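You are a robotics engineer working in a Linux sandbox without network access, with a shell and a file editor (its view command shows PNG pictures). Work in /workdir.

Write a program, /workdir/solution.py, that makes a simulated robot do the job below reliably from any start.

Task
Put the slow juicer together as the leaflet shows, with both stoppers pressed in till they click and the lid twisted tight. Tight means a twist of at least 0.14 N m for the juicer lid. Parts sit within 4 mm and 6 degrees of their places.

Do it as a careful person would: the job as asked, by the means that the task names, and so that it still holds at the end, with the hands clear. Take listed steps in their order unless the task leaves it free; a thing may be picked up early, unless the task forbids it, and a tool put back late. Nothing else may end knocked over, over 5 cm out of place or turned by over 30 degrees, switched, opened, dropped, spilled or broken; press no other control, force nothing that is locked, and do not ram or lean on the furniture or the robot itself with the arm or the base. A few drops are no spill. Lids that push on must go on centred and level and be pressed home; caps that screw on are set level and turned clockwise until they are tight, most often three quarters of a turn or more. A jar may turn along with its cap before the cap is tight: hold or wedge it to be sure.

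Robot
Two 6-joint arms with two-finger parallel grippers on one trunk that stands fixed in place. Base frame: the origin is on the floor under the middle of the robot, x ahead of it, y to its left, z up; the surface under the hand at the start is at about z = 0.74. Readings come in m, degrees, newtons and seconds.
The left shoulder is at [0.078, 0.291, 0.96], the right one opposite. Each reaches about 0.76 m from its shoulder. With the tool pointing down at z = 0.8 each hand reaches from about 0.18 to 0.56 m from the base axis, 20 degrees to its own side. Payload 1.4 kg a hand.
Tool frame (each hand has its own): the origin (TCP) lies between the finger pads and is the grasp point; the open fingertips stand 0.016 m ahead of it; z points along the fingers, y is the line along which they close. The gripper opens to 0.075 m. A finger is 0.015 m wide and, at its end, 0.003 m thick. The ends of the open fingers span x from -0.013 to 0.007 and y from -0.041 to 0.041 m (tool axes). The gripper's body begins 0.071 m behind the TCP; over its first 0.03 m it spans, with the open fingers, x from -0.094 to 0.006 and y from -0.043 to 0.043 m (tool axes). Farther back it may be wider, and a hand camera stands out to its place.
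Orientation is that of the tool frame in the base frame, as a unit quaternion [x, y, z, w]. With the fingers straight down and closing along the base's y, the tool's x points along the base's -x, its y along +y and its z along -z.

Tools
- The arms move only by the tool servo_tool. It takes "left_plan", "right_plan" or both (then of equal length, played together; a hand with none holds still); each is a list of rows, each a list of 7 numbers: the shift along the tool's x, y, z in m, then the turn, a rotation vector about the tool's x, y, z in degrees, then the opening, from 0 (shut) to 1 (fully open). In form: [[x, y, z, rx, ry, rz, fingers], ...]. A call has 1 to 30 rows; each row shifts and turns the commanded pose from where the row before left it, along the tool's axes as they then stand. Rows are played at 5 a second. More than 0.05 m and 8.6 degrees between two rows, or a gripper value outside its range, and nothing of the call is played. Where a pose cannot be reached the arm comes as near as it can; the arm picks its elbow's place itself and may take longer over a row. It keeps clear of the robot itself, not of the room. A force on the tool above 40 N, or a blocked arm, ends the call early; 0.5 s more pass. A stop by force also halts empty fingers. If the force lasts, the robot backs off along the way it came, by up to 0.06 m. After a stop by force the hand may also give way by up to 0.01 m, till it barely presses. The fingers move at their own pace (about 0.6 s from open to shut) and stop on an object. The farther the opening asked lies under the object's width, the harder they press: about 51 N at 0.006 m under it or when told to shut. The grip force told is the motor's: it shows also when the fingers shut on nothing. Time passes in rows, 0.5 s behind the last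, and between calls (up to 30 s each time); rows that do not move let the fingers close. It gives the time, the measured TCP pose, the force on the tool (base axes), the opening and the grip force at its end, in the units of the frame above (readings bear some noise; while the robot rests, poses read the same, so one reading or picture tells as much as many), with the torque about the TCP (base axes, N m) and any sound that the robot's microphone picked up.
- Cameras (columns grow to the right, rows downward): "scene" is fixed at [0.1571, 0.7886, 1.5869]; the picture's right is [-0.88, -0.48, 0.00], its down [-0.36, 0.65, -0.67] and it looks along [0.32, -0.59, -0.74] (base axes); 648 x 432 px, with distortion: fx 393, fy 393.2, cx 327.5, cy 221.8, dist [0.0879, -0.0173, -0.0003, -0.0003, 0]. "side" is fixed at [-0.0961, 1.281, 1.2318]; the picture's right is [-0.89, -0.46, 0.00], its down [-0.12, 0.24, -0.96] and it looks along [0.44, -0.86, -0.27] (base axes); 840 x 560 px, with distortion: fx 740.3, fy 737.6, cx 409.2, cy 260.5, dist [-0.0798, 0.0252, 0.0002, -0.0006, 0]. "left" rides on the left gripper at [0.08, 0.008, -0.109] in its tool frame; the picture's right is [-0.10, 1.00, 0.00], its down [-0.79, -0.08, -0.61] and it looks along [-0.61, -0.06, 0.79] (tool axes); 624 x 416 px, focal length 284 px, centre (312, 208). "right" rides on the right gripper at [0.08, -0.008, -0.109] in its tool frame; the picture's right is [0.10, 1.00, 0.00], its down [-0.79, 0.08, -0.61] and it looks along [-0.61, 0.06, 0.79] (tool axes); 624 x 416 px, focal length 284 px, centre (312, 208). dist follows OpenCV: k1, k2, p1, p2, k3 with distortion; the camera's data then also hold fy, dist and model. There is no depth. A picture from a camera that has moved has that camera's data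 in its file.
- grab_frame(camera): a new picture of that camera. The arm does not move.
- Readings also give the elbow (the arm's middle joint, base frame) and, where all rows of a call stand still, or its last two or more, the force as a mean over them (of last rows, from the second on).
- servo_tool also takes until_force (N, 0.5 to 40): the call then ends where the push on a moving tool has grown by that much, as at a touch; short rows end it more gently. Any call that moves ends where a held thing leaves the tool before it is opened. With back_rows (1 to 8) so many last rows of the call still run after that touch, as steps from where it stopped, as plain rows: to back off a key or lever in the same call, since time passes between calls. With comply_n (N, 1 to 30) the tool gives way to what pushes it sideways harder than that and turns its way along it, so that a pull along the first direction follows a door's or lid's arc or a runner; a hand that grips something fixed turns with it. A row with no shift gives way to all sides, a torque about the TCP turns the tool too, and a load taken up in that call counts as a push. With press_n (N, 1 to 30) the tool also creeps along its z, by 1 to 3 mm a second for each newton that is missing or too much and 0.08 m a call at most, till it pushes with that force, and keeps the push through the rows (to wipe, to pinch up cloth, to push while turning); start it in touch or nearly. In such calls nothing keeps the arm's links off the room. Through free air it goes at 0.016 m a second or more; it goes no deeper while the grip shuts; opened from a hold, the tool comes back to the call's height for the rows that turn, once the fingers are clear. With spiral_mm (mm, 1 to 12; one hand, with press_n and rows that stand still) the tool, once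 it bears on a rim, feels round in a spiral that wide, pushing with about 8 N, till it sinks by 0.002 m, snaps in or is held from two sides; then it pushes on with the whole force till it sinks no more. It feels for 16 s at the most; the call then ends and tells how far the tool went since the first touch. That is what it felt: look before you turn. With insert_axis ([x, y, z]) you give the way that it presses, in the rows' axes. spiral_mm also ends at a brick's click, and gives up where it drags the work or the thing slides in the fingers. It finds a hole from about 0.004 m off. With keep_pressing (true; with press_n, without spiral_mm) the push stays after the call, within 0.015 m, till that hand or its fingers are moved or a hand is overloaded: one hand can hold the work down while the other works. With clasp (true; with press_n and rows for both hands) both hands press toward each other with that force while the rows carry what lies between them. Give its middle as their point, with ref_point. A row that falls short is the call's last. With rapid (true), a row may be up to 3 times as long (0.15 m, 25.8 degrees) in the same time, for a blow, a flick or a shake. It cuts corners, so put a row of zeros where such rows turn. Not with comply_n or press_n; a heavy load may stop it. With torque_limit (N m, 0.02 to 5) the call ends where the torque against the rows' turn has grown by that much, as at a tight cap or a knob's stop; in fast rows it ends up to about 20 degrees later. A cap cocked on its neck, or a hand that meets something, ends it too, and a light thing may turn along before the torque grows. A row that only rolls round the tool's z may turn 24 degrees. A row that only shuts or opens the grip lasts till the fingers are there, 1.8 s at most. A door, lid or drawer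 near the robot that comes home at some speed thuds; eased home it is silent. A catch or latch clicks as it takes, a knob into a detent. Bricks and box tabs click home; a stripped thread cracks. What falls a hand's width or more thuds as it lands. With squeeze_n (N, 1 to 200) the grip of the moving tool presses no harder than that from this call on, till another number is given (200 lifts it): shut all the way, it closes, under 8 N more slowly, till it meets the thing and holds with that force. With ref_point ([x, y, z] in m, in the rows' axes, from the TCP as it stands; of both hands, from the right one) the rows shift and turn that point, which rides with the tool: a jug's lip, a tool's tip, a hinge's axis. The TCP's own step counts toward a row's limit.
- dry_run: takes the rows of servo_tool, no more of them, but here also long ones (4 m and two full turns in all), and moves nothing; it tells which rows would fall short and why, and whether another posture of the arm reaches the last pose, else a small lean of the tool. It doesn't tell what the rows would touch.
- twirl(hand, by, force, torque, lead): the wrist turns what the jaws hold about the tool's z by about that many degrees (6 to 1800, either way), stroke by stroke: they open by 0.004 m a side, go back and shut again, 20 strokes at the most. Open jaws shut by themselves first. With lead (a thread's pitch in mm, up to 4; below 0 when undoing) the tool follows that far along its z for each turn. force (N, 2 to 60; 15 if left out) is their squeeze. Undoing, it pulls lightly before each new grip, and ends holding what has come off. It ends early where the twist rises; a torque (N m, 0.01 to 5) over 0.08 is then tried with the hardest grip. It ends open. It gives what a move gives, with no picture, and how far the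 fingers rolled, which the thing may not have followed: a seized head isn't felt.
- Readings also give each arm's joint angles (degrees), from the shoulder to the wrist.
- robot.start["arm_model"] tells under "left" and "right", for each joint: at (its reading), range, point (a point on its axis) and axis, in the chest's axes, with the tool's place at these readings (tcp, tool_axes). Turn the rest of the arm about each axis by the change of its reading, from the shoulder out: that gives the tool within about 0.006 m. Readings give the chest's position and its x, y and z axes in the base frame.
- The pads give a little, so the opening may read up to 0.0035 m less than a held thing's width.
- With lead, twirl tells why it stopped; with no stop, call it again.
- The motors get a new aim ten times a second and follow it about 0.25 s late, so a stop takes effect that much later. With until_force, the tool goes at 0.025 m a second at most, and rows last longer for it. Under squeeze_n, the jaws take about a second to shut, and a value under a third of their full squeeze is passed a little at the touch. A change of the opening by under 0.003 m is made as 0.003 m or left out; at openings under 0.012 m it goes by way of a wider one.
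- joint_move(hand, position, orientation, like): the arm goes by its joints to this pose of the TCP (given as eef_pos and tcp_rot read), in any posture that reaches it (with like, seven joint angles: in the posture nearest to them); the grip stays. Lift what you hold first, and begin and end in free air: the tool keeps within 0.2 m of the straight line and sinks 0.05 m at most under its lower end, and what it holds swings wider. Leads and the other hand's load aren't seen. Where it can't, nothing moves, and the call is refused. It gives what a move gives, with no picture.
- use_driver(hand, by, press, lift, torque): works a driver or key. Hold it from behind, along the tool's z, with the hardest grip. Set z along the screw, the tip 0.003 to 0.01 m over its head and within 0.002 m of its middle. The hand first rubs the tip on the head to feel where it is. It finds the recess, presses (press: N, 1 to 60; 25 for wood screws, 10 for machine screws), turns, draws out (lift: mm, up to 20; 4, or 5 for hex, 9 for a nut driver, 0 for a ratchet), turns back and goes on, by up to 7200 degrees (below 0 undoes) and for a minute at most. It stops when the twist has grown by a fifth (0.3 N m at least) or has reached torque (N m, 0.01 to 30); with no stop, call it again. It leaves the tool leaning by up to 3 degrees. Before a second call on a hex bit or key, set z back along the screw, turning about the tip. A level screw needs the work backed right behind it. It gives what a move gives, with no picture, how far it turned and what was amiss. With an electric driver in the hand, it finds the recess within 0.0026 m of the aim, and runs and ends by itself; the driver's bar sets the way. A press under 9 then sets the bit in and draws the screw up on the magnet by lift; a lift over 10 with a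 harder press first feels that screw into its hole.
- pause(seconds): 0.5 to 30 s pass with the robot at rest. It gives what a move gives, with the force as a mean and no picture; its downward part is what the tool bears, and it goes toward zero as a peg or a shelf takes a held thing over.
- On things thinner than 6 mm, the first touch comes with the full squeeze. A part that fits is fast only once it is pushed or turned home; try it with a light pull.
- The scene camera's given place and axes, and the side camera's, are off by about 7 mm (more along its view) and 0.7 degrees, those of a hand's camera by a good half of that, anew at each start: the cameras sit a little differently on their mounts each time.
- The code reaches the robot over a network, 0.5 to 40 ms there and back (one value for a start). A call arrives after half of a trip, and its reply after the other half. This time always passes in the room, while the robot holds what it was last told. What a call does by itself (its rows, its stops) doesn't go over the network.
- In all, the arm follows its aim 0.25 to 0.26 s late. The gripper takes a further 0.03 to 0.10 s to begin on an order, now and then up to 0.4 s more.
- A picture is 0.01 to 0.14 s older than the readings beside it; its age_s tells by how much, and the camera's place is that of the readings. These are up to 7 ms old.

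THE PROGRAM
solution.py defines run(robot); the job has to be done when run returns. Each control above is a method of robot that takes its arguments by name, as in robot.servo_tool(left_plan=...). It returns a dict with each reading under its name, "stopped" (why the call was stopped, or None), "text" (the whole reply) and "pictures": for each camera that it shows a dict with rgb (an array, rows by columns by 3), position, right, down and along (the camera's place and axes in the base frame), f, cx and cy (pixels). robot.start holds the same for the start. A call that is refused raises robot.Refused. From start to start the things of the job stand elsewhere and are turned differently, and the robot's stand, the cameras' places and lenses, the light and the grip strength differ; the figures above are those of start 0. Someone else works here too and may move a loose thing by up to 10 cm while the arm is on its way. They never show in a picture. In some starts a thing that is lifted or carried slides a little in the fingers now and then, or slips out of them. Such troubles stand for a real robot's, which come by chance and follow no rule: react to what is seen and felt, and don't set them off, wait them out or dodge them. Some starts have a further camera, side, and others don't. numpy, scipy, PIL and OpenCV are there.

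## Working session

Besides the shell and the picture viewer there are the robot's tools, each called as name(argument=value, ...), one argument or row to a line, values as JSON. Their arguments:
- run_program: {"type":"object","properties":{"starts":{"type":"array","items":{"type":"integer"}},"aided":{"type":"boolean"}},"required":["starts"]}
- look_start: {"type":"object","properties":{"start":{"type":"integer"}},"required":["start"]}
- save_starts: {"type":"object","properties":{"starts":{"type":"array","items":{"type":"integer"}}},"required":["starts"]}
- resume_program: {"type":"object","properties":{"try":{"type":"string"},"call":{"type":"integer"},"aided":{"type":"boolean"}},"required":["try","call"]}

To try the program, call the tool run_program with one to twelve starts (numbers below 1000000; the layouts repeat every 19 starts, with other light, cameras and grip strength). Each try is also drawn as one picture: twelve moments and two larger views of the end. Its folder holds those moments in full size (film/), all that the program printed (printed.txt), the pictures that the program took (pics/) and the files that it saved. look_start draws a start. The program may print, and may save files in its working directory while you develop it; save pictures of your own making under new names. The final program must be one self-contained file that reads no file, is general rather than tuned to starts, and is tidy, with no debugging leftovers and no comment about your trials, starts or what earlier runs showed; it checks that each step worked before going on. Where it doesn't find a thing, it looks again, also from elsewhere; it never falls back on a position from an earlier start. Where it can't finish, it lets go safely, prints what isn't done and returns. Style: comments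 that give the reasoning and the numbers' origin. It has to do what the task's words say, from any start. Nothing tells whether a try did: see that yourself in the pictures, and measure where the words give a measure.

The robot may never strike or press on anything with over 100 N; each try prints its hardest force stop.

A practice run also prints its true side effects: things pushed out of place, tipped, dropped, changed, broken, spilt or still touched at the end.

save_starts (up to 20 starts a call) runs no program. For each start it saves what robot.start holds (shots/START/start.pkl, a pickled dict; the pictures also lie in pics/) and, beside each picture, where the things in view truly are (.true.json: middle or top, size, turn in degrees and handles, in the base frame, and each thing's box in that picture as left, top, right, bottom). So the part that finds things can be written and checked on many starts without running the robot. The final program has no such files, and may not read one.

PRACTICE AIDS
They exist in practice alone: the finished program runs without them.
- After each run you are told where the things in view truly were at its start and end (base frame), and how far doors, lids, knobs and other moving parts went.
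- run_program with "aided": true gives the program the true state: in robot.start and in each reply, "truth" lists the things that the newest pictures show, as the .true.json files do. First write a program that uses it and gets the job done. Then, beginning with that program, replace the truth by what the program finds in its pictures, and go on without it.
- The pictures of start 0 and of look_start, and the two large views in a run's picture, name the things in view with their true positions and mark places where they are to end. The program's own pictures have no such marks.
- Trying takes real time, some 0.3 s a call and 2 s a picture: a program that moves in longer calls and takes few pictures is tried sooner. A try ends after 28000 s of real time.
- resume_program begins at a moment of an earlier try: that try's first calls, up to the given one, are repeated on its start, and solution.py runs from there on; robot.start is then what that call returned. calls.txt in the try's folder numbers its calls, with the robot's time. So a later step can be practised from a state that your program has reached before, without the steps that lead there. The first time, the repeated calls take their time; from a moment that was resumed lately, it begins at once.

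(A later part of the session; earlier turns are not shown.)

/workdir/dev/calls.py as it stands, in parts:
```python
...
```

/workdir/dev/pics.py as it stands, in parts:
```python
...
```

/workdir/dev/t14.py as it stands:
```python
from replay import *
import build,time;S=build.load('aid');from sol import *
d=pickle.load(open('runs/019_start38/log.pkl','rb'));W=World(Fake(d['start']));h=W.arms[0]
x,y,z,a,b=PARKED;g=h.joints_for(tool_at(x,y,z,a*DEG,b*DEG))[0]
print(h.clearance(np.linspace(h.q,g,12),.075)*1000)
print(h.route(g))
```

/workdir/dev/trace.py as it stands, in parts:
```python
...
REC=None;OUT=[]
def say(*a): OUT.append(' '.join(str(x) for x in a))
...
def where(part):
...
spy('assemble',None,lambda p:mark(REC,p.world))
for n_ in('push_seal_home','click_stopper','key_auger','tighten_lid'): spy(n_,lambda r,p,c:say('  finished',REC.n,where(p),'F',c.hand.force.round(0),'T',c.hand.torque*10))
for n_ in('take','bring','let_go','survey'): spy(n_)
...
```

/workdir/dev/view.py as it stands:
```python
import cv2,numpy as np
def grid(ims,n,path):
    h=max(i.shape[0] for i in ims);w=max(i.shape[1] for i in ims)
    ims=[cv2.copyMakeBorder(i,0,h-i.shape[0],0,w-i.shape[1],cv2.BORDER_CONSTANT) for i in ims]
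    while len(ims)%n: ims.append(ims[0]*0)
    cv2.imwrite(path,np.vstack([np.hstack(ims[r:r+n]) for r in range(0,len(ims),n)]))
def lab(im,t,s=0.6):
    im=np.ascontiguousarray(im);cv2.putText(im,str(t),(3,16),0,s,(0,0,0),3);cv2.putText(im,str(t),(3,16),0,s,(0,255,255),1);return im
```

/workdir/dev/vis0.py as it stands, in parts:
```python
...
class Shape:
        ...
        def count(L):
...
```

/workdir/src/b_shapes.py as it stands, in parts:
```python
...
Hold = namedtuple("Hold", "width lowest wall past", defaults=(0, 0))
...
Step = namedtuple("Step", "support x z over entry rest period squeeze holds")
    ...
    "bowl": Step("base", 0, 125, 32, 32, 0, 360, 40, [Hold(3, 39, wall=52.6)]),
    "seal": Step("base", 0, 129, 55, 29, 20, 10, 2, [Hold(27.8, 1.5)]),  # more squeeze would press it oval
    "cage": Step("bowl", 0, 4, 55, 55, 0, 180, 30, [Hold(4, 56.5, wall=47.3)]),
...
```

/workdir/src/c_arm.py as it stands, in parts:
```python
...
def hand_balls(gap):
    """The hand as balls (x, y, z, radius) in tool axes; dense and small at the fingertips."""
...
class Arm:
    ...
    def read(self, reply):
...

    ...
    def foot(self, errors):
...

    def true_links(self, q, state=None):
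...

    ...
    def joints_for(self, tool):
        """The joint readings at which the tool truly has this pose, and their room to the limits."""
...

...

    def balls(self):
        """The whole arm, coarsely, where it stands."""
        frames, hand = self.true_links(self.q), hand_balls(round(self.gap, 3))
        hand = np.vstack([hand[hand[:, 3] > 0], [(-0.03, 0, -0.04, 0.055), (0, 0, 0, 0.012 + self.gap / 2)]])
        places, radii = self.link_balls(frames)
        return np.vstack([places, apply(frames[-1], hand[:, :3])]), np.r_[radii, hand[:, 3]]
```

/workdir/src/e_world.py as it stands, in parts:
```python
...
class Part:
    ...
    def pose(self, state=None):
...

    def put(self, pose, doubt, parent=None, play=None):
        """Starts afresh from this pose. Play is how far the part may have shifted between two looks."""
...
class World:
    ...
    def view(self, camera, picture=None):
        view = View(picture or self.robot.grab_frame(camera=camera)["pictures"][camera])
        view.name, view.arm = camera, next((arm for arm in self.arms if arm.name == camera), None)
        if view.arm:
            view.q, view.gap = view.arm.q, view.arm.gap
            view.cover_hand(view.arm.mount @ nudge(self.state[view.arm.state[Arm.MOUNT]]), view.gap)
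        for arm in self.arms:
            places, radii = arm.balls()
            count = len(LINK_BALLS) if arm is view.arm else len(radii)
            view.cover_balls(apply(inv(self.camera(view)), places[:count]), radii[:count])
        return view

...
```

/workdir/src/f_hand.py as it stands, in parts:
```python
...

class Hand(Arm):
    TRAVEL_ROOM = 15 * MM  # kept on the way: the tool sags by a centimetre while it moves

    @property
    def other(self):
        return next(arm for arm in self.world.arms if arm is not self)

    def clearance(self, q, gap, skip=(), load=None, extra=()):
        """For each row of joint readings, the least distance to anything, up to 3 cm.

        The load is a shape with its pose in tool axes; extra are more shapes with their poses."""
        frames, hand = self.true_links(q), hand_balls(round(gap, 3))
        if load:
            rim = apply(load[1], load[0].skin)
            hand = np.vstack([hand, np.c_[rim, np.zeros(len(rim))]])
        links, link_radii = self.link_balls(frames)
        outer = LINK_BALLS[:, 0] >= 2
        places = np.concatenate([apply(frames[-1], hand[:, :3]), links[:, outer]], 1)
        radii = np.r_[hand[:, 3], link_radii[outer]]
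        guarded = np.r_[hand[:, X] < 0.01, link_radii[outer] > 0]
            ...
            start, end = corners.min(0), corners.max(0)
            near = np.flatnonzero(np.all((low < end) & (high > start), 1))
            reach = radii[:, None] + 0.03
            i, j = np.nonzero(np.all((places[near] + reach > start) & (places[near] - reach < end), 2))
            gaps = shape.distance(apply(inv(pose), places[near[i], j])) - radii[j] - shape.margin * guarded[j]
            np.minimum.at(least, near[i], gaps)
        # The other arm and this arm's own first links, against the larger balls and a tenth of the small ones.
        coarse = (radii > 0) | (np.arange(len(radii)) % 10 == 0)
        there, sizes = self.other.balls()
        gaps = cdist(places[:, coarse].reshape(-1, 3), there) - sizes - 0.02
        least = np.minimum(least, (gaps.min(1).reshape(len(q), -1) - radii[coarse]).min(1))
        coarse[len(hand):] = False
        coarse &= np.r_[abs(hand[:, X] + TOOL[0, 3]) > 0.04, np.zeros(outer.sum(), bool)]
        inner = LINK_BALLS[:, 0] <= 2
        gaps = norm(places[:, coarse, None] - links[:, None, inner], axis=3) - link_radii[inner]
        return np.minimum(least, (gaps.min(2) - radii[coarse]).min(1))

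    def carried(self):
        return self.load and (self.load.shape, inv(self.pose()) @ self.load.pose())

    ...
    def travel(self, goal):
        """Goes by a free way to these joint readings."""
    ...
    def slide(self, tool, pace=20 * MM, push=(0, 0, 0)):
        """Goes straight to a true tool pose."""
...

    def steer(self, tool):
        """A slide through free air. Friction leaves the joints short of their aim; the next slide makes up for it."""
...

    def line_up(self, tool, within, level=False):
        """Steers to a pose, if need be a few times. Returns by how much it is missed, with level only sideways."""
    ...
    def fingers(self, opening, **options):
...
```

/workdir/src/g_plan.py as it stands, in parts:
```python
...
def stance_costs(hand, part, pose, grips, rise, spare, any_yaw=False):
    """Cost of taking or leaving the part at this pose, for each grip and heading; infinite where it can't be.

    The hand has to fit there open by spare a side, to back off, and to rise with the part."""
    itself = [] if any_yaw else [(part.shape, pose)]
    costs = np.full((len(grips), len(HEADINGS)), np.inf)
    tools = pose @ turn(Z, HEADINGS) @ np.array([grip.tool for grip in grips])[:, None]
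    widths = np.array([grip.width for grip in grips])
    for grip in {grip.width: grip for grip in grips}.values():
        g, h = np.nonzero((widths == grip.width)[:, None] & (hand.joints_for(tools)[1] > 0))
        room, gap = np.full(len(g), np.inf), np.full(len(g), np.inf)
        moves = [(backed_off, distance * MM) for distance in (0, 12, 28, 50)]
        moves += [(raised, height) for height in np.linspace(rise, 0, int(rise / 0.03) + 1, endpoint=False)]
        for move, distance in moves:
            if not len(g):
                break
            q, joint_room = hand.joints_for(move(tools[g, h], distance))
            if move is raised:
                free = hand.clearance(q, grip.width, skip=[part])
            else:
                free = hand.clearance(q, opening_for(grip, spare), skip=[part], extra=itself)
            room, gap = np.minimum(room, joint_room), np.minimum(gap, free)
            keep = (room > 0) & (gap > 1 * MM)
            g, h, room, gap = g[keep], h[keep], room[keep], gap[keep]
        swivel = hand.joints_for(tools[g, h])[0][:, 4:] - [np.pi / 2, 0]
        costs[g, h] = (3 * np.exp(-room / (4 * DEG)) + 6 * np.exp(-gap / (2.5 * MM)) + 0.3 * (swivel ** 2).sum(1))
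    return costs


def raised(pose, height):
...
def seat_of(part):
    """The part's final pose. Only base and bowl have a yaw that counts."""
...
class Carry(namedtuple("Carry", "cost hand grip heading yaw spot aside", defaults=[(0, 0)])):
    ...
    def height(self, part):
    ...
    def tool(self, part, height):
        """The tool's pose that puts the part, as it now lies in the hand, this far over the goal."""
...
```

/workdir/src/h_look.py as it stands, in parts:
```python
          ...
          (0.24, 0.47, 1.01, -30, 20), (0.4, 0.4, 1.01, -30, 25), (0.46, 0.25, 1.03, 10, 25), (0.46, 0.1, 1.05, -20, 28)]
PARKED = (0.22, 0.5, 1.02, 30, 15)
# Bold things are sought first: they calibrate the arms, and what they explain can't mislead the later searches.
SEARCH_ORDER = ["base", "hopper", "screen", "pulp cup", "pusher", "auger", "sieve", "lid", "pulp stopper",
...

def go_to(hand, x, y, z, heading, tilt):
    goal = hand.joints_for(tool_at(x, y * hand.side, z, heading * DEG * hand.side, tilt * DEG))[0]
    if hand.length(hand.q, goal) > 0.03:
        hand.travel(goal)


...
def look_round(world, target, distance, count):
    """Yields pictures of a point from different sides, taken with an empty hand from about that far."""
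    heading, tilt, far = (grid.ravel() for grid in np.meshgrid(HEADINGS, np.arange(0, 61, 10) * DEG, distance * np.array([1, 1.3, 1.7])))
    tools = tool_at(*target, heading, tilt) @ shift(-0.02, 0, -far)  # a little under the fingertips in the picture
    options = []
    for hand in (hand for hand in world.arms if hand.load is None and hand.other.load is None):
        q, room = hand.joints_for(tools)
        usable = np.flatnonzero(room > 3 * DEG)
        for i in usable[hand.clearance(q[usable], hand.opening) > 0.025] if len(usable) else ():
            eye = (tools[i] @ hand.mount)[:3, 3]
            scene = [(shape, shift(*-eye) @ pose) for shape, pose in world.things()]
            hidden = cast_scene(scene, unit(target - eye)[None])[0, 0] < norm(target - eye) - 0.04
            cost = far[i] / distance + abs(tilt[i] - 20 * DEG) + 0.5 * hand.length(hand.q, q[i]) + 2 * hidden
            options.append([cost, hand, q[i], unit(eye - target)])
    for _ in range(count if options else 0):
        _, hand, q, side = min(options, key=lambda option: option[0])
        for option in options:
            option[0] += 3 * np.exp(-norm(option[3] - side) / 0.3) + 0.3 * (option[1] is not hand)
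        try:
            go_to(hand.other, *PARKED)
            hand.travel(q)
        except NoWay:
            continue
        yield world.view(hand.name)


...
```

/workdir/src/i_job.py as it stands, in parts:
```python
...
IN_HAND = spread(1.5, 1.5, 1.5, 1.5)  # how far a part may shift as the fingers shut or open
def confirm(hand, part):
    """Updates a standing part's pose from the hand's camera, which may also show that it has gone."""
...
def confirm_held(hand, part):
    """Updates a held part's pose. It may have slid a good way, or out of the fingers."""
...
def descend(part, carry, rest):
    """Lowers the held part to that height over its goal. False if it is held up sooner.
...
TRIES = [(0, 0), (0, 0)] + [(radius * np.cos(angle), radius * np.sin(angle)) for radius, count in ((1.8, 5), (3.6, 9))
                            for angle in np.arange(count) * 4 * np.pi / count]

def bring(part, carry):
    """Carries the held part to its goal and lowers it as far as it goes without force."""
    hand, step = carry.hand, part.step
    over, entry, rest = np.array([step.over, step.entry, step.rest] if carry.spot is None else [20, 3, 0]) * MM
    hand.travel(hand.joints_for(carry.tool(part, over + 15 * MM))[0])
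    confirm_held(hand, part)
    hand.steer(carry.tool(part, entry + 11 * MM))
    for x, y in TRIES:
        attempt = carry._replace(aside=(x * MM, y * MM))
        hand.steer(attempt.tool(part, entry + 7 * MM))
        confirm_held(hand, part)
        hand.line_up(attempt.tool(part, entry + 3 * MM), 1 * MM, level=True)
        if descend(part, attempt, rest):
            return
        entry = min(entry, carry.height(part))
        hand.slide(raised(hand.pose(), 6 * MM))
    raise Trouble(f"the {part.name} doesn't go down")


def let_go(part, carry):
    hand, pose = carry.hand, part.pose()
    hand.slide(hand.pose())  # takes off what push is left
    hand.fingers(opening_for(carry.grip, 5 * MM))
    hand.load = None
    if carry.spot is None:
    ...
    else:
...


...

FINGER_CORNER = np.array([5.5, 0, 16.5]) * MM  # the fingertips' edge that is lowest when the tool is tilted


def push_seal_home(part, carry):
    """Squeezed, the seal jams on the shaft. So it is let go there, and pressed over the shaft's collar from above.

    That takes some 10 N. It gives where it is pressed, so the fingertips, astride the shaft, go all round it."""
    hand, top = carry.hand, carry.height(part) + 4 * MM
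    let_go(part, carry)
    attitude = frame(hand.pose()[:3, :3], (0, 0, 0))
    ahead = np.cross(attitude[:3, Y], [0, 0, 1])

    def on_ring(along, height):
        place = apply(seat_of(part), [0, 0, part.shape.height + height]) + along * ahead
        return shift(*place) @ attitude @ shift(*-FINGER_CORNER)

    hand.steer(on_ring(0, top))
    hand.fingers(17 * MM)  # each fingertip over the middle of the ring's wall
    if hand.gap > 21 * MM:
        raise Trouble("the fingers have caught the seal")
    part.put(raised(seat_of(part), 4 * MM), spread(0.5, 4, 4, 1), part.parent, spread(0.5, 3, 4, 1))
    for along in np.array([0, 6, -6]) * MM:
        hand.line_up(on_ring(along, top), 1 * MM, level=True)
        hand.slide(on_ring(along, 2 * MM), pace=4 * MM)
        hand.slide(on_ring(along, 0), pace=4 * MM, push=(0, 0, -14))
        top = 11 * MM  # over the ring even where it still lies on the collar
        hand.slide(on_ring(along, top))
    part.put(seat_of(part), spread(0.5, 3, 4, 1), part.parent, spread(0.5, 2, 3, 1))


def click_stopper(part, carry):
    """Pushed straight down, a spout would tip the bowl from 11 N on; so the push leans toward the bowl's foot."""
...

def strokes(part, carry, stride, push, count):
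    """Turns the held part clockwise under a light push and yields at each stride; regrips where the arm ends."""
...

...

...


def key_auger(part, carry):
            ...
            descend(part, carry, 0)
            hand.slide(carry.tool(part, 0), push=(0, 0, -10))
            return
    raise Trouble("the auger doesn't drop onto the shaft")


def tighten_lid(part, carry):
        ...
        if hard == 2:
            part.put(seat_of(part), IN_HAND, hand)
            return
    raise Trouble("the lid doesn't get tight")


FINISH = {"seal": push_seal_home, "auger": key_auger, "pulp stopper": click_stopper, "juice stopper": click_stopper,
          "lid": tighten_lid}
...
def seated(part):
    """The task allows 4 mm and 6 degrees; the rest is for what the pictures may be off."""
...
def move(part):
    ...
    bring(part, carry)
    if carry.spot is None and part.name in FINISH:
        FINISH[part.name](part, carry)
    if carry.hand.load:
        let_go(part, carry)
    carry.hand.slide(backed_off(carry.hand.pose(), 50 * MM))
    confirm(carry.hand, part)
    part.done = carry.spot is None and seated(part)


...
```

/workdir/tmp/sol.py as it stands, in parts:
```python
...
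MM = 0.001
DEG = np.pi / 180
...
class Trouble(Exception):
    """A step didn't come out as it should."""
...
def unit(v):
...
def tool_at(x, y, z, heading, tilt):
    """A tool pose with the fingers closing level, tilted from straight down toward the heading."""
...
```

```bash
cd /workdir && for s in 38 40 42 46; do echo "#### $s"; sed -n '/== [0-9]* seal/,$p' runs/023_start$s/trace.txt | cut -c1-140; done
```

```text
#### 38
== 167 seal left tilt35 cost3.8 
    look 169 q0.73 n60 j2 L1  at[368. -71.   0.] err[-1  0 -1] foot0 tilt0 gap45.7
    look 171 q0.73 n64 j1 L1  at[368. -71.   0.] err[-1  0 -1] foot0 tilt0 gap45.7
    look 174 q0.65 n66 j1 L1  at[368. -71.   0.] err[-1  0 -1] foot0 tilt0 gap45.7
    held 178 q0.51 n38 j2 L1  at[367. -72.  38.] err[-1 -1 -1] foot37 tilt0 gap25.4
    held 180 q0.53 n38 j1 L1  off[ 0.5 -0.9 70.2] lean0 err[ 1  0 -2] foot200 tilt0 gap25.4
    held 183 q0.53 n38 j1 L1  off[ 0.7 -1.2 35. ] lean0 err[ 1  0 -2] foot165 tilt1 gap25.4
    held 188 q0.33 n39 j6 L3  off[ 1.4 -0.9 22.8] lean0 err[ 3  0 -3] foot154 tilt1 gap25.4
  descend 188 False aside [0. 0.] F [-1. -0.  4.]
    held 191 q0.43 n43 j2 L1  off[ 0.4 -0.6 24.4] lean1 err[ 2  0 -1] foot154 tilt1 gap27.5
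    held 194 q0.38 n44 j1 L1  off[ 0.6 -0.5 23.7] lean0 err[ 2  1 -2] foot154 tilt1 gap27.5
  descend 194 False aside [0. 0.] F [ 1. -2.  4.]
    held 197 q0.48 n48 j3 L1  off[-2.1  0.2 25.7] lean0 err[-1  1  0] foot154 tilt0 gap27.5
   [198] stopped in row 3 (left hand): the held thing left the tool; the commanded pose is now the  
  !! 198 bring Lost a part has slipped out of the fingers
  !! 207 seek Trouble the seal is nowhere to be seen standing
END the seal is nowhere to be seen standing
#### 40
== 142 seal left tilt15 cost7.3 
    look 144 q0.82 n50 j2 L1  at[ 218. -116.    0.] err[ 0 -2 -1] foot0 tilt0 gap45.6
    look 146 q0.77 n58 j6 L1  at[ 218. -116.    0.] err[ 0 -2 -1] foot0 tilt0 gap45.6
    look 149 q0.69 n80 j6 L1  at[ 217. -116.    0.] err[ 0 -2 -1] foot0 tilt0 gap45.6
    held 155 q0.59 n47 j3 L1  at[ 219. -115.   39.] err[ 0 -2 -2] foot39 tilt0 gap24.1
    held 158 q0.70 n54 j0 L0S  off[-3.  -1.8 70. ] lean1 err[ 0 -1 -3] foot201 tilt1 gap24.1
    held 161 q0.63 n53 j1 L0S  off[-1.   0.1 34.7] lean1 err[ 0 -1 -3] foot165 tilt1 gap24.1
    held 166 q0.36 n45 j1 L1  off[ 0.8  1.  22.2] lean0 err[ 0  0 -4] foot154 tilt1 gap26.9
  descend 166 True aside [0. 0.] F [-3.  3.  2.]
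   [184] stopped in row 7 (left hand): the force on the tool passed its limit at 44 N (the readings 
  !! 184 push_seal_home Trouble stopped in row 7 (left hand): the force on the tool passed its limit at 44 N (the readings are from after th
END stopped in row 7 (left hand): the force on the tool passed its limit at 44 N (the readings are from after the stop); the commanded pose 
#### 42
== 142 seal left tilt25 cost3.3 
    look 144 q0.00 n0 j-1 L0S  at[313. -87.  -0.] err[-1  0 -1] foot0 tilt0 gap45.9
    look 146 q0.00 n0 j-1 L0S  at[313. -87.  -0.] err[-1  0 -1] foot0 tilt0 gap45.9
    look 149 q0.00 n0 j-1 L0S  at[313. -87.  -0.] err[-1  0 -1] foot0 tilt0 gap45.9
    held 155 q0.00 n0 j-1 L7  at[312. -86.  38.] err[-1  1 -1] foot38 tilt0 gap25.4
   [156] stopped in row 8 (left hand): the held thing left the tool; the commanded pose is now the  {'heard': 'thud'}
  !! 156 bring Lost a part has slipped out of the fingers
  sought 165 seal  at[390. -42.   0.] err[-1  0 -1] foot0 tilt0
  relocated 165 seal  at[390. -42.   0.] err[-1  0 -1] foot0 tilt0
== 165 seal left tilt30 cost3.7 
    look 167 q0.62 n62 j3 L1  at[390. -42.   0.] err[-1  0 -1] foot0 tilt0 gap45.9
    look 169 q0.59 n66 j2 L1  at[390. -42.   0.] err[-1  0 -1] foot0 tilt0 gap45.9
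    look 172 q0.40 n71 j2 L1  at[390. -42.   0.] err[-1  0 -1] foot0 tilt0 gap45.9
   [175] stopped in row 5 (left hand): the held thing left the tool; the commanded pose is now the  
  !! 175 take Lost a part has slipped out of the fingers
  relocated 180 seal  at[390. -41.   0.] err[-1  0 -1] foot0 tilt0
== 180 seal left tilt30 cost3.7 
    look 182 q0.65 n62 j3 L1  at[389. -41.   0.] err[-2  0 -1] foot0 tilt0 gap45.6
    look 184 q0.62 n66 j2 L1  at[389. -41.   0.] err[-2  0 -1] foot0 tilt0 gap45.6
    look 187 q0.41 n71 j1 L1  at[389. -41.   0.] err[-2  0 -1] foot0 tilt0 gap45.6
    held 191 q0.34 n40 j0 L1  at[390. -41.  40.] err[-2  0 -1] foot39 tilt0 gap22.1
    held 193 q0.43 n35 j3 L1  off[ 0.2 -1.1 72.2] lean1 err[1 1 0] foot201 tilt1 gap23.2
    held 196 q0.39 n39 j2 L1  off[ 0.5 -0.  36.5] lean1 err[ 1  1 -1] foot166 tilt0 gap23.2
    held 201 q0.47 n42 j7 L1  off[ 1.3 -1.2 22.5] lean1 err[ 1  0 -2] foot152 tilt5 gap27.0
  descend 201 True aside [0. 0.] F [0. 1. 6.]
  finished 221  off[0. 0. 0.] lean0 err[  0   0 -15] foot135 tilt28 F [ 5. -3.  4.] T [ 0.1 -0.8 -0.1]
  !! 223 confirm Lost the seal isn't where it was
  !! 247 seek Trouble the seal is nowhere to be seen standing
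END the seal is nowhere to be seen standing
#### 46
== 159 seal left tilt15 cost7.0 
    look 161 q0.77 n51 j2 L1  at[213.  22.  -0.] err[-2  0 -1] foot0 tilt0 gap45.8
    look 163 q0.67 n60 j4 L1  at[213.  22.  -0.] err[-2  0 -1] foot0 tilt0 gap45.8
    look 166 q0.59 n85 j2 L1  at[213.  22.  -0.] err[-2  0 -1] foot0 tilt0 gap45.8
    held 170 q0.72 n55 j2 L1  at[213.  22.  38.] err[-2  0 -1] foot38 tilt0 gap25.3
    held 172 q0.45 n53 j1 L1  off[ 0.3 -2.7 73. ] lean1 err[ 0  0 -2] foot203 tilt1 gap25.3
    held 175 q0.47 n55 j0 L1  off[ 0.6 -0.  34.3] lean1 err[ 0  0 -2] foot164 tilt1 gap25.3
    held 180 q0.51 n57 j1 L1  off[-0.2 -0.1 24.1] lean1 err[ 0  0 -2] foot154 tilt2 gap27.1
  descend 180 False aside [0. 0.] F [ 6. -1.  8.]
    held 183 q0.53 n57 j1 L1  off[-1.2 -0.8 33. ] lean0 err[ 0  0 -2] foot162 tilt4 gap27.3
    held 189 q0.53 n54 j0 L1  off[-0.6 -1.  23.9] lean0 err[ 1  0 -2] foot153 tilt4 gap27.3
  descend 189 False aside [0. 0.] F [ 4. -2.  8.]
    held 192 q0.46 n59 j5 L1  off[ 2.   0.6 31.9] lean0 err[ 0  0 -2] foot158 tilt12 gap27.3
    held 196 q0.48 n55 j4 L1  off[ 2.4 -0.2 24.1] lean1 err[ 0  0 -2] foot151 tilt11 gap27.3
  descend 196 False aside [1.8 0. ] F [-0.  1.  6.]
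    held 199 q0.48 n60 j4 L1  off[-0.6  1.2 29.9] lean1 err[ 0 -1 -1] foot156 tilt11 gap27.3
    held 204 q0.48 n54 j2 L1  off[-0.8 -0.9 23.3] lean1 err[ 0 -1 -2] foot150 tilt11 gap27.3
  descend 204 False aside [-1.5  1.1] F [-0.  2.  7.]
    held 207 q0.38 n57 j9 L1  off[ 0.5 -2.1 29.4] lean1 err[ 1  0 -1] foot154 tilt17 gap27.1
    held 212 q0.43 n45 j17 L1  off[-0.  -2.4 21.8] lean0 err[ 0 -1 -3] foot151 tilt6 gap26.6
  descend 212 True aside [ 0.6 -1.7] F [1. 0. 3.]
   [231] stopped in row 6 (left hand): the force on the tool passed its limit at 45 N (the readings 
  !! 231 push_seal_home Trouble stopped in row 6 (left hand): the force on the tool passed its limit at 45 N (the readings are from after th
END stopped in row 6 (left hand): the force on the tool passed its limit at 45 N (the readings are from after the stop); the commanded pose 
```

```bash
cd /workdir && python3 dev/calls.py 023_start40 163 184 seal | grep -v grab; echo; python3 dev/calls.py 023_start42 195 223 seal| grep -v grab
```

```text
163 servo l3 pos[427.4 -21.5 181.4] gap24.1/3N F[-1  1  0] Tz0.02 |  seal [429 -12] 159/2 y-86  
164 servo l3 pos[427.2 -21.4 177.6] gap24.1/3N F[-1  0  0] Tz-0.01 |  seal [429 -12] 156/2 y-86  
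165 servo l3 pos[427.4 -19.9 174.9] gap26.9/7N F[-3  3  2] Tz-0.07 |  seal [428 -12] 154/1 y-86  
167 servo l3 pos[427.8 -19.9 175.4] gap26.9/7N F[-2  2 -2] Tz0.05 |  seal [428 -12] 154/1 y-86  
168 servo l1 pos[428.3 -20.4 176.2] gap37.7/0N F[-1  2 -1] Tz0.03 |  seal [428 -12] 154/1 y-86  
169 servo l3 pos[419.2 -26.7 181.2] gap37.7/0N F[ 4 -4  0] Tz-0.01 |  seal [428 -12] 154/1 y-86  
170 servo l1 pos[418.1 -24.7 182.1] gap17.3/1N F[ 1 -3  2] Tz-0.01 |  seal [428 -12] 153/3 y-87  
171 servo l3 pos[416.8 -26.2 182.3] gap17.3/0N F[-2  4 -2] Tz-0.03 |  seal [428 -12] 153/3 y-87  
172 servo l9 pos[418.3 -24.1 175. ] gap17.3/0N F[-5 -1 24] Tz0.09 |  seal [427 -13] 150/14 y-86  
173 servo l8 pos[417.7 -23.7 168.3] gap17.0/0N F[-5  0 32] Tz0.18 |  seal [427 -13] 150/14 y-86  
174 servo l4 pos[419.9 -25.1 177.8] gap17.0/0N F[-2 -3 13] Tz0.00 |  seal [427 -12] 149/16 y-86  
175 servo l3 pos[417.5 -27.5 177.7] gap17.0/0N F[ 1 -1 13] Tz-0.05 |  seal [427 -12] 149/16 y-86  
176 servo l3 pos[417.3 -27.7 177.8] gap17.3/0N F[ 1 -1 17] Tz-0.01 |  seal [427 -12] 149/16 y-86  
177 servo l3 pos[417.2 -27.9 178. ] gap17.3/0N F[ 0  1 17] Tz-0.06 |  seal [427 -13] 149/16 y-86  
178 servo l5 pos[417.4 -25.8 176.3] gap17.3/0N F[-1  0 26] Tz0.02 |  seal [427 -13] 149/16 y-86  
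179 servo l8 pos[416.8 -24.7 170.1] gap17.0/0N F[ 0 -2 36] Tz0.15 |  seal [427 -13] 149/16 y-86  
180 servo l4 pos[417.5 -27.4 179.3] gap17.3/0N F[-1  3 16] Tz-0.10 |  seal [427 -13] 149/16 y-86  
181 servo l3 pos[421.2 -25.2 176.5] gap17.3/0N F[-5  0 19] Tz0.12 |  seal [427 -13] 149/15 y-86  
182 servo l3 pos[421.2 -24.2 175.7] gap17.3/0N F[-5 -3 23] Tz0.18 |  seal [427 -13] 149/15 y-86  
183 servo l5 pos[420.9 -23.3 169.1] gap17.3/0N F[-7 -1 30] Tz0.13 |  seal [427 -13] 149/15 y-86  
184 servo l8 pos[424.2 -23.4 179. ] gap17.3/0N F[-3 -2 12] Tz0.10 |  seal [427 -12] 150/11 y-87  7 (left hand): the force on the tool passed i

195 servo l3 pos[495.2   8.6 183.7] gap23.2/6N F[ 2 -1  1] Tz0.03 |  seal [497   1] 166/0 y122  
197 servo l3 pos[494.    9.  178.2] gap23.2/6N F[ 3 -2  0] Tz0.00 |  seal [497   2] 160/1 y122  
198 servo l3 pos[495.2   7.6 175.6] gap23.2/6N F[-2 -1  1] Tz0.00 |  seal [498   1] 158/0 y122  
199 servo l3 pos[495.    7.8 171.2] gap23.2/6N F[ 0 -1  3] Tz0.01 |  seal [498   2] 154/0 y122  
200 servo l3 pos[495.1   7.2 169.2] gap27.0/7N F[0 1 6] Tz0.01 |  seal [498   1] 152/5 y120  
202 servo l3 pos[494.9   6.2 169.7] gap27.5/6N F[-2  2 -2] Tz-0.02 |  seal [498   1] 152/5 y120  
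203 servo l1 pos[495.3   6.6 168.9] gap37.5/0N F[1 0 0] Tz-0.01 |  seal [498   1] 152/5 y120  
204 servo l3 pos[496.6   5.3 181.1] gap37.5/0N F[-3  2 -1] Tz-0.01 |  seal [498   1] 152/5 y120  
205 servo l1 pos[496.1   5.1 180. ] gap15.4/0N F[0 0 0] Tz0.01 |  seal [498   1] 152/5 y120  
206 servo l3 pos[495.9   6.6 178.2] gap15.4/0N F[ 3 -2  1] Tz0.00 |  seal [498   1] 152/5 y120  
207 servo l8 pos[506.3  -0.2 163.1] gap15.4/0N F[0 0 2] Tz-0.01 |  seal [497   2] 138/30 y116  
208 servo l10 pos[506.2  -0.9 155.6] gap15.7/0N F[ 3 -2  9] Tz-0.02 |  seal [497   2] 137/33 y116  
209 servo l4 pos[503.5   2.3 166.9] gap15.4/0N F[ 3 -2  1] Tz0.00 |  seal [497   2] 138/26 y116  
210 servo l3 pos[503.1   0.9 166.2] gap15.4/0N F[-2  2  0] Tz0.00 |  seal [497   2] 138/26 y116  
211 servo l3 pos[504.4   0.1 165.6] gap15.4/0N F[ 2 -2  2] Tz0.03 |  seal [497   2] 138/26 y116  
212 servo l3 pos[504.    1.1 165.9] gap15.4/0N F[ 3 -2  2] Tz-0.05 |  seal [497   2] 138/26 y116  
213 servo l5 pos[507.   -1.8 159.9] gap15.4/0N F[ 3 -2  3] Tz-0.01 |  seal [497   2] 138/27 y116  
214 servo l10 pos[507.2  -0.9 153.1] gap15.7/1N F[ 3 -3 11] Tz-0.01 |  seal [497   2] 137/28 y116  
215 servo l4 pos[505.    0.3 164.6] gap15.4/0N F[ 4 -2  1] Tz-0.02 |  seal [497   2] 137/27 y117  
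216 servo l3 pos[497.8   5.6 168.1] gap15.4/0N F[ 3 -2  4] Tz0.03 |  seal [497   2] 137/27 y117  
217 servo l3 pos[498.    6.3 167.7] gap15.4/0N F[ 3 -3  3] Tz0.00 |  seal [497   2] 137/27 y117  
218 servo l3 pos[498.8   6.8 166.6] gap15.4/0N F[ 3 -3  4] Tz0.02 |  seal [497   2] 137/27 y117  
219 servo l5 pos[501.3   5.2 161.8] gap15.4/0N F[ 4 -3  6] Tz-0.02 |  seal [497   2] 136/27 y116  
220 servo l10 pos[502.3   5.2 155.7] gap15.9/2N F[ 3 -2 14] Tz-0.01 |  seal [497   2] 135/28 y120  
221 servo l4 pos[496.3   8.3 166.7] gap15.4/0N F[ 5 -3  4] Tz-0.01 |  seal [497   2] 135/28 y120  
222 servo l5 pos[472.9  27.2 205.2] gap15.4/0N F[ 2 -2  0] Tz0.00 |  seal [497   2] 135/28 y120  
```

```bash
cd /workdir && python3 dev/pics.py 023_start42 "[182,187,191,196,201,223]" 3 "(230,400,120,270,3)"
```

```text
6
```

View /workdir/tmp/a.png

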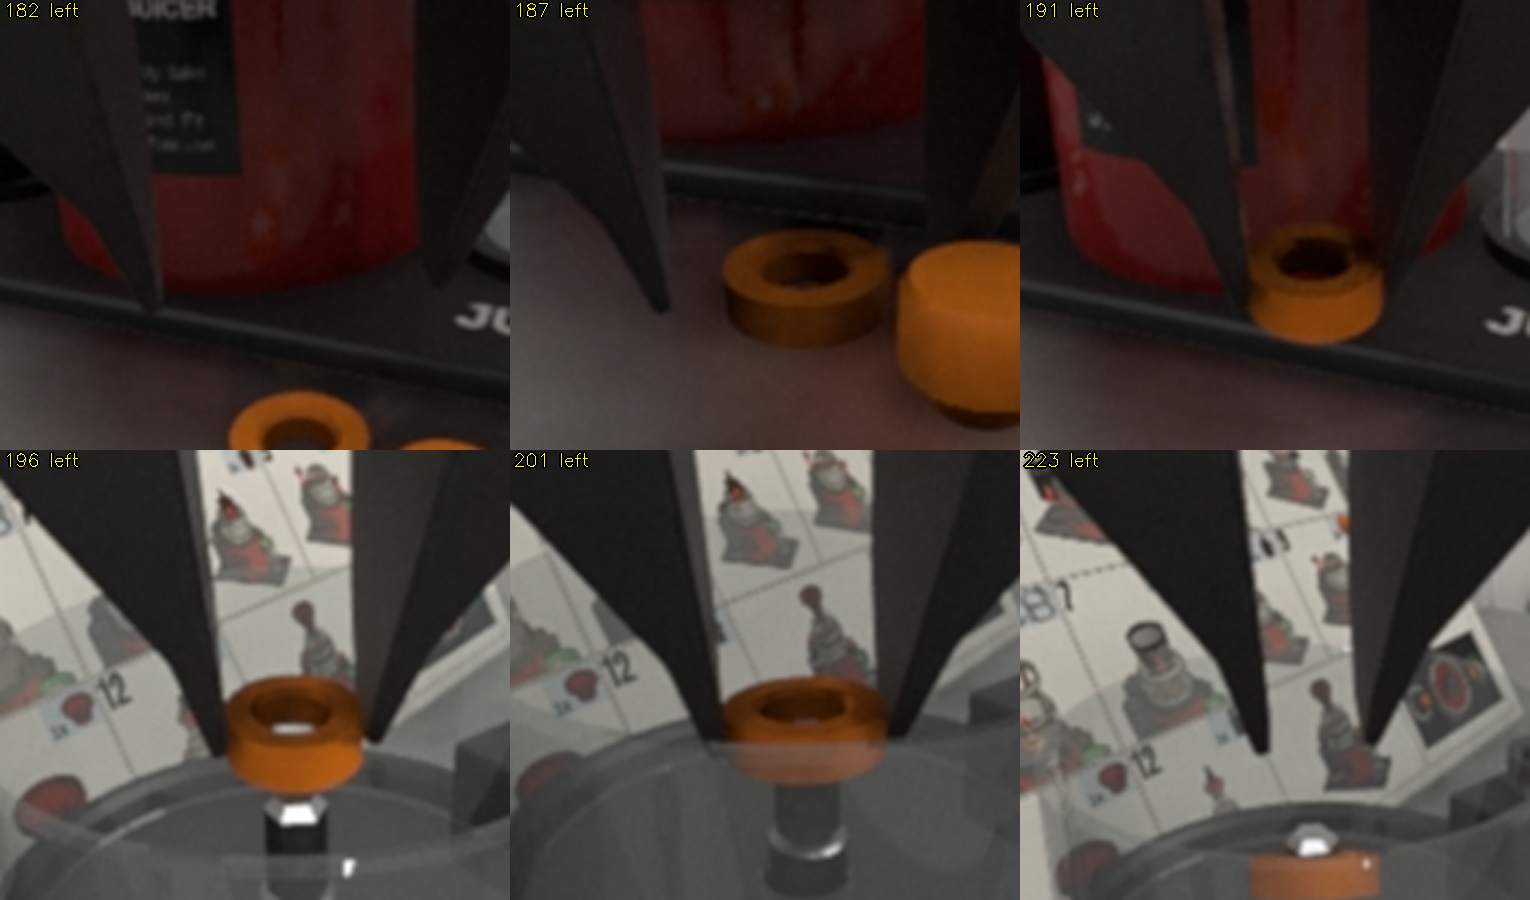

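```bash
cd /workdir && grep "==\|moved" runs/023_start41/trace.txt | cut -c1-120; sed -n '/== [0-9]* juice cup/,$p' runs/023_start43/trace.txt | cut -c1-130 | tail -42; grep -A12 "== .* bowl" runs/023_start38/trace.txt | head -13 | cut -c1-120; grep -B3 -A6 "!! 97" runs/023_start46/trace.txt | cut -c1-130
```

```text
== 38 pulp cup left tilt55 cost2.7 
  moved 65 pulp cup True
== 65 juice cup right tilt40 cost4.9 via [ 400. -180.]
  moved 90 juice cup False
== 90 juice cup right tilt25 cost4.5 via [440.  40.]
  moved 114 juice cup False
== 114 juice cup right tilt35 cost4.6 via [360. 240.]
  moved 139 juice cup False
== 139 juice cup right tilt65 cost6.4 via [360. 360.]
  moved 163 juice cup False
== 163 juice cup right tilt65 cost5.9 via [440.  40.]
  moved 188 juice cup False
== 188 juice cup right tilt35 cost4.6 via [360. 240.]
  moved 211 juice cup False
== 62 juice cup right tilt20 cost4.2 via [ 300. -160.]
    look 65 q0.48 n69 j3 L1  at[ 303. -399.    0.] err[-1 -2 -1] foot0 tilt0 gap74.5
    look 67 q0.48 n78 j4 L1  at[ 303. -399.    0.] err[-1 -2 -1] foot0 tilt0 gap74.5
    look 70 q0.50 n88 j3 L1  at[ 303. -399.    0.] err[-1 -2 -1] foot0 tilt0 gap74.5
    held 74 q0.53 n70 j1 L1  at[ 300. -399.   41.] err[-2 -2  1] foot39 tilt0 gap55.9
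    held 76 q0.51 n69 j0 L1  at[ 300. -159.   33.] err[-1 -1  0] foot32 tilt0 gap55.9
    held 79 q0.51 n69 j1 L1  at[ 299. -160.   10.] err[-1 -1  0] foot9 tilt0 gap55.9
    held 84 q0.52 n70 j1 L1  at[ 300. -160.    1.] err[ 0 -1  0] foot0 tilt0 gap55.9
  descend 84 True aside [0. 0.] F [-3. -2.  7.]
    look 88 q0.53 n70 j1 L1  at[ 301. -159.    0.] err[-1 -1 -1] foot0 tilt0 gap67.0
  moved 88 juice cup False
== 88 juice cup right tilt20 cost4.2 via [260.   0.]
    look 90 q0.53 n70 j1 L1  at[ 301. -159.    0.] err[-1 -1 -1] foot0 tilt0 gap74.8
    look 92 q0.55 n78 j1 L1  at[ 301. -159.    0.] err[-1 -1 -1] foot0 tilt0 gap74.8
    look 95 q0.54 n88 j1 L1  at[ 301. -159.    0.] err[-1 -1 -1] foot0 tilt0 gap74.8
    held 99 q0.50 n69 j1 L1  at[ 299. -160.   40.] err[-1 -1  0] foot39 tilt0 gap55.9
    held 101 q0.58 n69 j2 L1  at[259.   0.  36.] err[-1 -1  1] foot35 tilt0 gap55.9
    held 104 q0.62 n69 j1 L1  at[259.  -0.  10.] err[-1 -1  0] foot9 tilt0 gap55.9
    held 108 q0.61 n69 j1 L1  at[260.   0.   1.] err[-2 -1 -1] foot0 tilt0 gap55.9
  descend 108 True aside [0. 0.] F [-1. -2.  9.]
    look 112 q0.60 n71 j2 L1  at[260.   1.   0.] err[-2  0 -1] foot0 tilt0 gap67.0
  moved 112 juice cup False
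== 112 juice cup right tilt70 cost5.6 
    look 114 q0.71 n50 j5 L1  at[260.   0.   0.] err[-2  0 -1] foot0 tilt0 gap74.8
    look 116 q0.61 n69 j1 L1  at[260.   0.   0.] err[-2 -1 -1] foot0 tilt0 gap74.8
    look 119 q0.50 n92 j0 L1  at[260.   0.   0.] err[-2 -1 -1] foot0 tilt0 gap74.8
    held 123 q0.55 n64 j12 L1  at[260.   4.  40.] err[0 4 2] foot37 tilt0 gap55.9
    held 125 q0.48 n79 j4 L1  off[-5.7 -1.1 16.1] lean0 err[-1  4  2] foot25 tilt1 gap55.9
    held 128 q0.40 n80 j3 L1  off[1.2 0.1 8.2] lean0 err[2 5 2] foot16 tilt1 gap55.9
    held 134 q0.46 n71 j25 L1  off[-0.9  1.7  3. ] lean1 err[1 4 1] foot11 tilt3 gap55.9
  descend 134 False aside [0. 0.] F [1. 0. 1.]
    held 137 q0.49 n79 j4 L1  off[-1.2 -0.8 10. ] lean0 err[0 4 2] foot18 tilt2 gap55.9
    held 141 q0.47 n72 j13 L1  off[0.2 1.2 2.9] lean1 err[1 4 1] foot11 tilt2 gap55.9
  descend 141 False aside [0. 0.] F [-4. -2.  2.]
    held 144 q0.49 n81 j6 L1  off[ 1.8 -3.8  7. ] lean2 err[1 0 1] foot16 tilt2 gap55.9
    held 147 q0.44 n81 j3 L1  off[5.1 3.4 8.5] lean1 err[2 9 1] foot18 tilt0 gap55.9
  descend 147 False aside [1.8 0. ] F [-4. -2.  3.]
    held 150 q0.46 n83 j15 L1  off[0.5 0.5 8.3] lean1 err[1 6 2] foot17 tilt1 gap55.9
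    held 154 q0.40 n84 j5 L1  off[-1.5  3.1  6.3] lean2 err[1 4 1] foot15 tilt3 gap55.9
  descend 154 False aside [-1.5  1.1] F [4. 1. 4.]
  !! 155 bring NoWay the right hand can't reach that far
END the right hand can't reach that far
== 113 bowl left tilt30 cost5.4 via [620. 420.]
    look 116 q0.64 n284 j1 L1  at[644. 456.  -0.] err[ 1  2 -1] foot0 tilt0 gap19.8
    look 118 q0.59 n327 j3 L1  at[644. 456.  -0.] err[ 1  2 -1] foot0 tilt0 gap19.8
    look 121 q0.55 n370 j1 L1  at[644. 456.  -0.] err[ 1  2 -1] foot0 tilt0 gap19.8
    held 125 q0.63 n367 j7 L1  at[636. 454.  36.] err[1 2 0] foot33 tilt1 gap3.2
    held 127 q0.57 n365 j0 L1  at[619. 418.  34.] err[0 0 0] foot31 tilt1 gap3.2
    held 130 q0.53 n365 j0 L1  at[619. 419.   8.] err[ 0  2 -1] foot6 tilt1 gap3.2
    held 134 q0.56 n366 j2 L1  at[624. 420.   0.] err[ 0  2 -1] foot0 tilt0 gap3.2
  descend 134 True aside [0. 0.] F [-7.  0. -0.]
    look 138 q0.65 n295 j4 L1  at[625. 420.   0.] err[ 0  1 -1] foot0 tilt0 gap13.1
  moved 138 bowl False
== 138 bowl left tilt30 cost2.3 
    look 140 q0.66 n292 j6 L1  at[626. 420.   0.] err[ 0  2 -1] foot0 tilt0 gap21.2
    look 91 q0.75 n193 j1 L1  at[253. -60.  -0.] err[-1  0  0] foot0 tilt0 gap75.0
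    look 94 q0.73 n217 j0 L1  at[253. -60.  -0.] err[-1  0  0] foot0 tilt0 gap75.0
   [97] stopped in row 5 (right hand): the held thing left the tool; the commanded pose is now the 
  !! 97 take Lost a part has slipped out of the fingers
  relocated 102 sieve  at[230. -53.   0.] err[-1 -1  0] foot0 tilt0
== 102 sieve right tilt10 cost3.2 
    look 104 q0.68 n167 j2 L1  at[230. -53.   0.] err[-1 -1  0] foot0 tilt0 gap75.0
    look 106 q0.63 n202 j1 L1  at[229. -53.   0.] err[-1 -1  0] foot0 tilt0 gap75.0
    look 109 q0.60 n233 j0 L1  at[229. -53.   0.] err[-1 -1  0] foot0 tilt0 gap75.0
    held 113 q0.66 n205 j2 L1  at[232. -57.  39.] err[-2 -1  0] foot38 tilt0 gap56.8
```

```bash
cd /workdir && python3 - <<'E'
def sub(f,a,b,n=1):
    s=open(f).read();assert s.count(a)>=1,(f,a);open(f,'w').write(s.replace(a,b,n))
# other arm parked while planning
sub('src/c_arm.py','''    def balls(self):
        """The whole arm, coarsely, where it stands."""
        frames, hand = self.true_links(self.q), hand_balls(round(self.gap, 3))''','''    def balls(self, q):
        """The whole arm, coarsely, at these joint readings."""
        frames, hand = self.true_links(q), hand_balls(round(self.gap, 3))''')
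sub('src/e_world.py','arm.balls()','arm.balls(arm.q)')
sub('src/f_hand.py','def clearance(self, q, gap, skip=(), load=None, extra=()):','def clearance(self, q, gap, skip=(), load=None, extra=(), later=False):')
sub('src/f_hand.py','extra are more shapes with their poses."""','extra are more shapes with their poses.\n        Later, the other arm will be parked."""')
sub('src/f_hand.py','self.other.balls()','self.other.balls(self.other.posture(*PARKED) if later else self.other.q)')
sub('src/f_hand.py','''    def carried(self):''','''    def posture(self, x, y, z, heading, tilt):
        """Joint readings for a pose given in m and degrees for the left hand, or for its mirror image."""
        return self.joints_for(tool_at(x, y * self.side, z, heading * DEG * self.side, tilt * DEG))[0]

    def carried(self):''')
sub('src/f_hand.py','''class Hand(Arm):''','''PARKED = (0.22, 0.5, 1.02, 30, 15)  # out of the other arm's way and of the room cameras' sight lines


class Hand(Arm):''')
sub('src/h_look.py','PARKED = (0.22, 0.5, 1.02, 30, 15)\n','')
sub('src/h_look.py','''def go_to(hand, x, y, z, heading, tilt):
    goal = hand.joints_for(tool_at(x, y * hand.side, z, heading * DEG * hand.side, tilt * DEG))[0]
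''','''def go_to(hand, *pose):
    goal = hand.posture(*pose)
''')
sub('src/h_look.py','hand.clearance(q[usable], hand.opening)','hand.clearance(q[usable], hand.opening, later=True)')
sub('src/g_plan.py','hand.clearance(q, grip.width, skip=[part])','hand.clearance(q, grip.width, skip=[part], later=True)')
sub('src/g_plan.py','skip=[part], extra=itself)','skip=[part], extra=itself, later=True)')
sub('src/b_shapes.py','''Step("base", 0, 129, 55, 29, 20, 10, 2, [Hold(27.8, 1.5)])''','''Step("base", 0, 129, 55, 29, 23, 10, 3, [Hold(27.8, 1, past=1)])''')
s=open('src/i_job.py').read()
a=s.index('def bring(');b=s.index('def let_go(')
s=s[:a]+'''def bring(part, carry):
    """Carries the held part to its goal and lowers it there; on its seat, also pushes or turns it home."""
    hand, step = carry.hand, part.step
    over, entry, rest = np.array([step.over, step.entry, step.rest] if carry.spot is None else [20, 3, 0]) * MM
    finish = FINISH.get(part.name) if carry.spot is None else None
    hand.travel(hand.joints_for(carry.tool(part, over + 15 * MM))[0])
    confirm_held(hand, part)
    hand.steer(carry.tool(part, entry + 11 * MM))
    for x, y in TRIES:
        attempt = carry._replace(aside=(x * MM, y * MM))
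        hand.steer(attempt.tool(part, entry + 7 * MM))
        confirm_held(hand, part)
        hand.line_up(attempt.tool(part, entry + 3 * MM), 1 * MM, level=True)
        if not descend(part, attempt, rest):
            entry = min(entry, carry.height(part))
        elif finish is None or finish(part, carry):
            return
        hand.slide(raised(hand.pose(), 6 * MM))
    raise Trouble(f"the {part.name} doesn't go down")


'''+s[b:]
a=s.index('FINGER_CORNER =');b=s.index('def strokes(')
s=s[:a]+'''def push_seal_home(part, carry):
    """The seal is tight all the way down the shaft. Pushed off its middle it cocks, so it stays in the grip."""
    hand = carry.hand
    hand.fingers(0, squeeze_n=30)
    if hand.gap < 22 * MM:  # it is squashed flat unless it is on the shaft
        hand.fingers(0, squeeze_n=part.step.squeeze)
        return False
    for force in 6, 10, 14, 20, 26, 32:
        hand.slide(carry.tool(part, max(carry.height(part) - 8 * MM, 0)), pace=4 * MM, push=(0, 0, -force))
        if hand.force[Z] > 25:  # the most that a push fit takes
            break
    return True


def click_stopper(part, carry):
    """Pushed straight down, a spout would tip the bowl from 11 N on; so the push leans toward the bowl's foot."""
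    world, hand = part.world, carry.hand
    clicks = world.clicks
    way = 0.6 * unit((world.parts["bowl"].pose() - seat_of(part))[:3, 3] * [1, 1, 0]) - [0, 0, 1]
    for force in 14, 20, 26, 32:
        hand.slide(carry.tool(part, 0), pace=4 * MM, push=force * way)
        part.done = world.clicks > clicks
        if part.done or norm(hand.force) > 30:
            break
    return part.done


'''+s[b:]
s=s.replace('''            hand.slide(carry.tool(part, 0), push=(0, 0, -10))
            return
''','''            hand.slide(carry.tool(part, 0), push=(0, 0, -10))
            return True
''')
s=s.replace('''            part.put(seat_of(part), IN_HAND, hand)
            return
''','''            part.put(seat_of(part), IN_HAND, hand)
            part.done = True
            return True
''')
s=s.replace('''    if carry.spot is None and part.name in FINISH:
        FINISH[part.name](part, carry)
    if carry.hand.load:
        let_go(part, carry)
''','''    let_go(part, carry)
''')
s=s.replace('''    confirm(carry.hand, part)
    part.done = carry.spot is None and seated(part)''','''    if not part.done:
        confirm(carry.hand, part)
        part.done = carry.spot is None and seated(part)''')
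open('src/i_job.py','w').write(s)
sub('dev/trace.py',"say('  finished',REC.n,where(p)","say('  finished',REC.n,r,where(p)")
E
python3 dev/t14.py | tail -1;python3 dev/build.py aid rec trace
```

```text
[[-0.9 -0.1  1.8  1.2  1.5 -0.4]]
1798 lines
```

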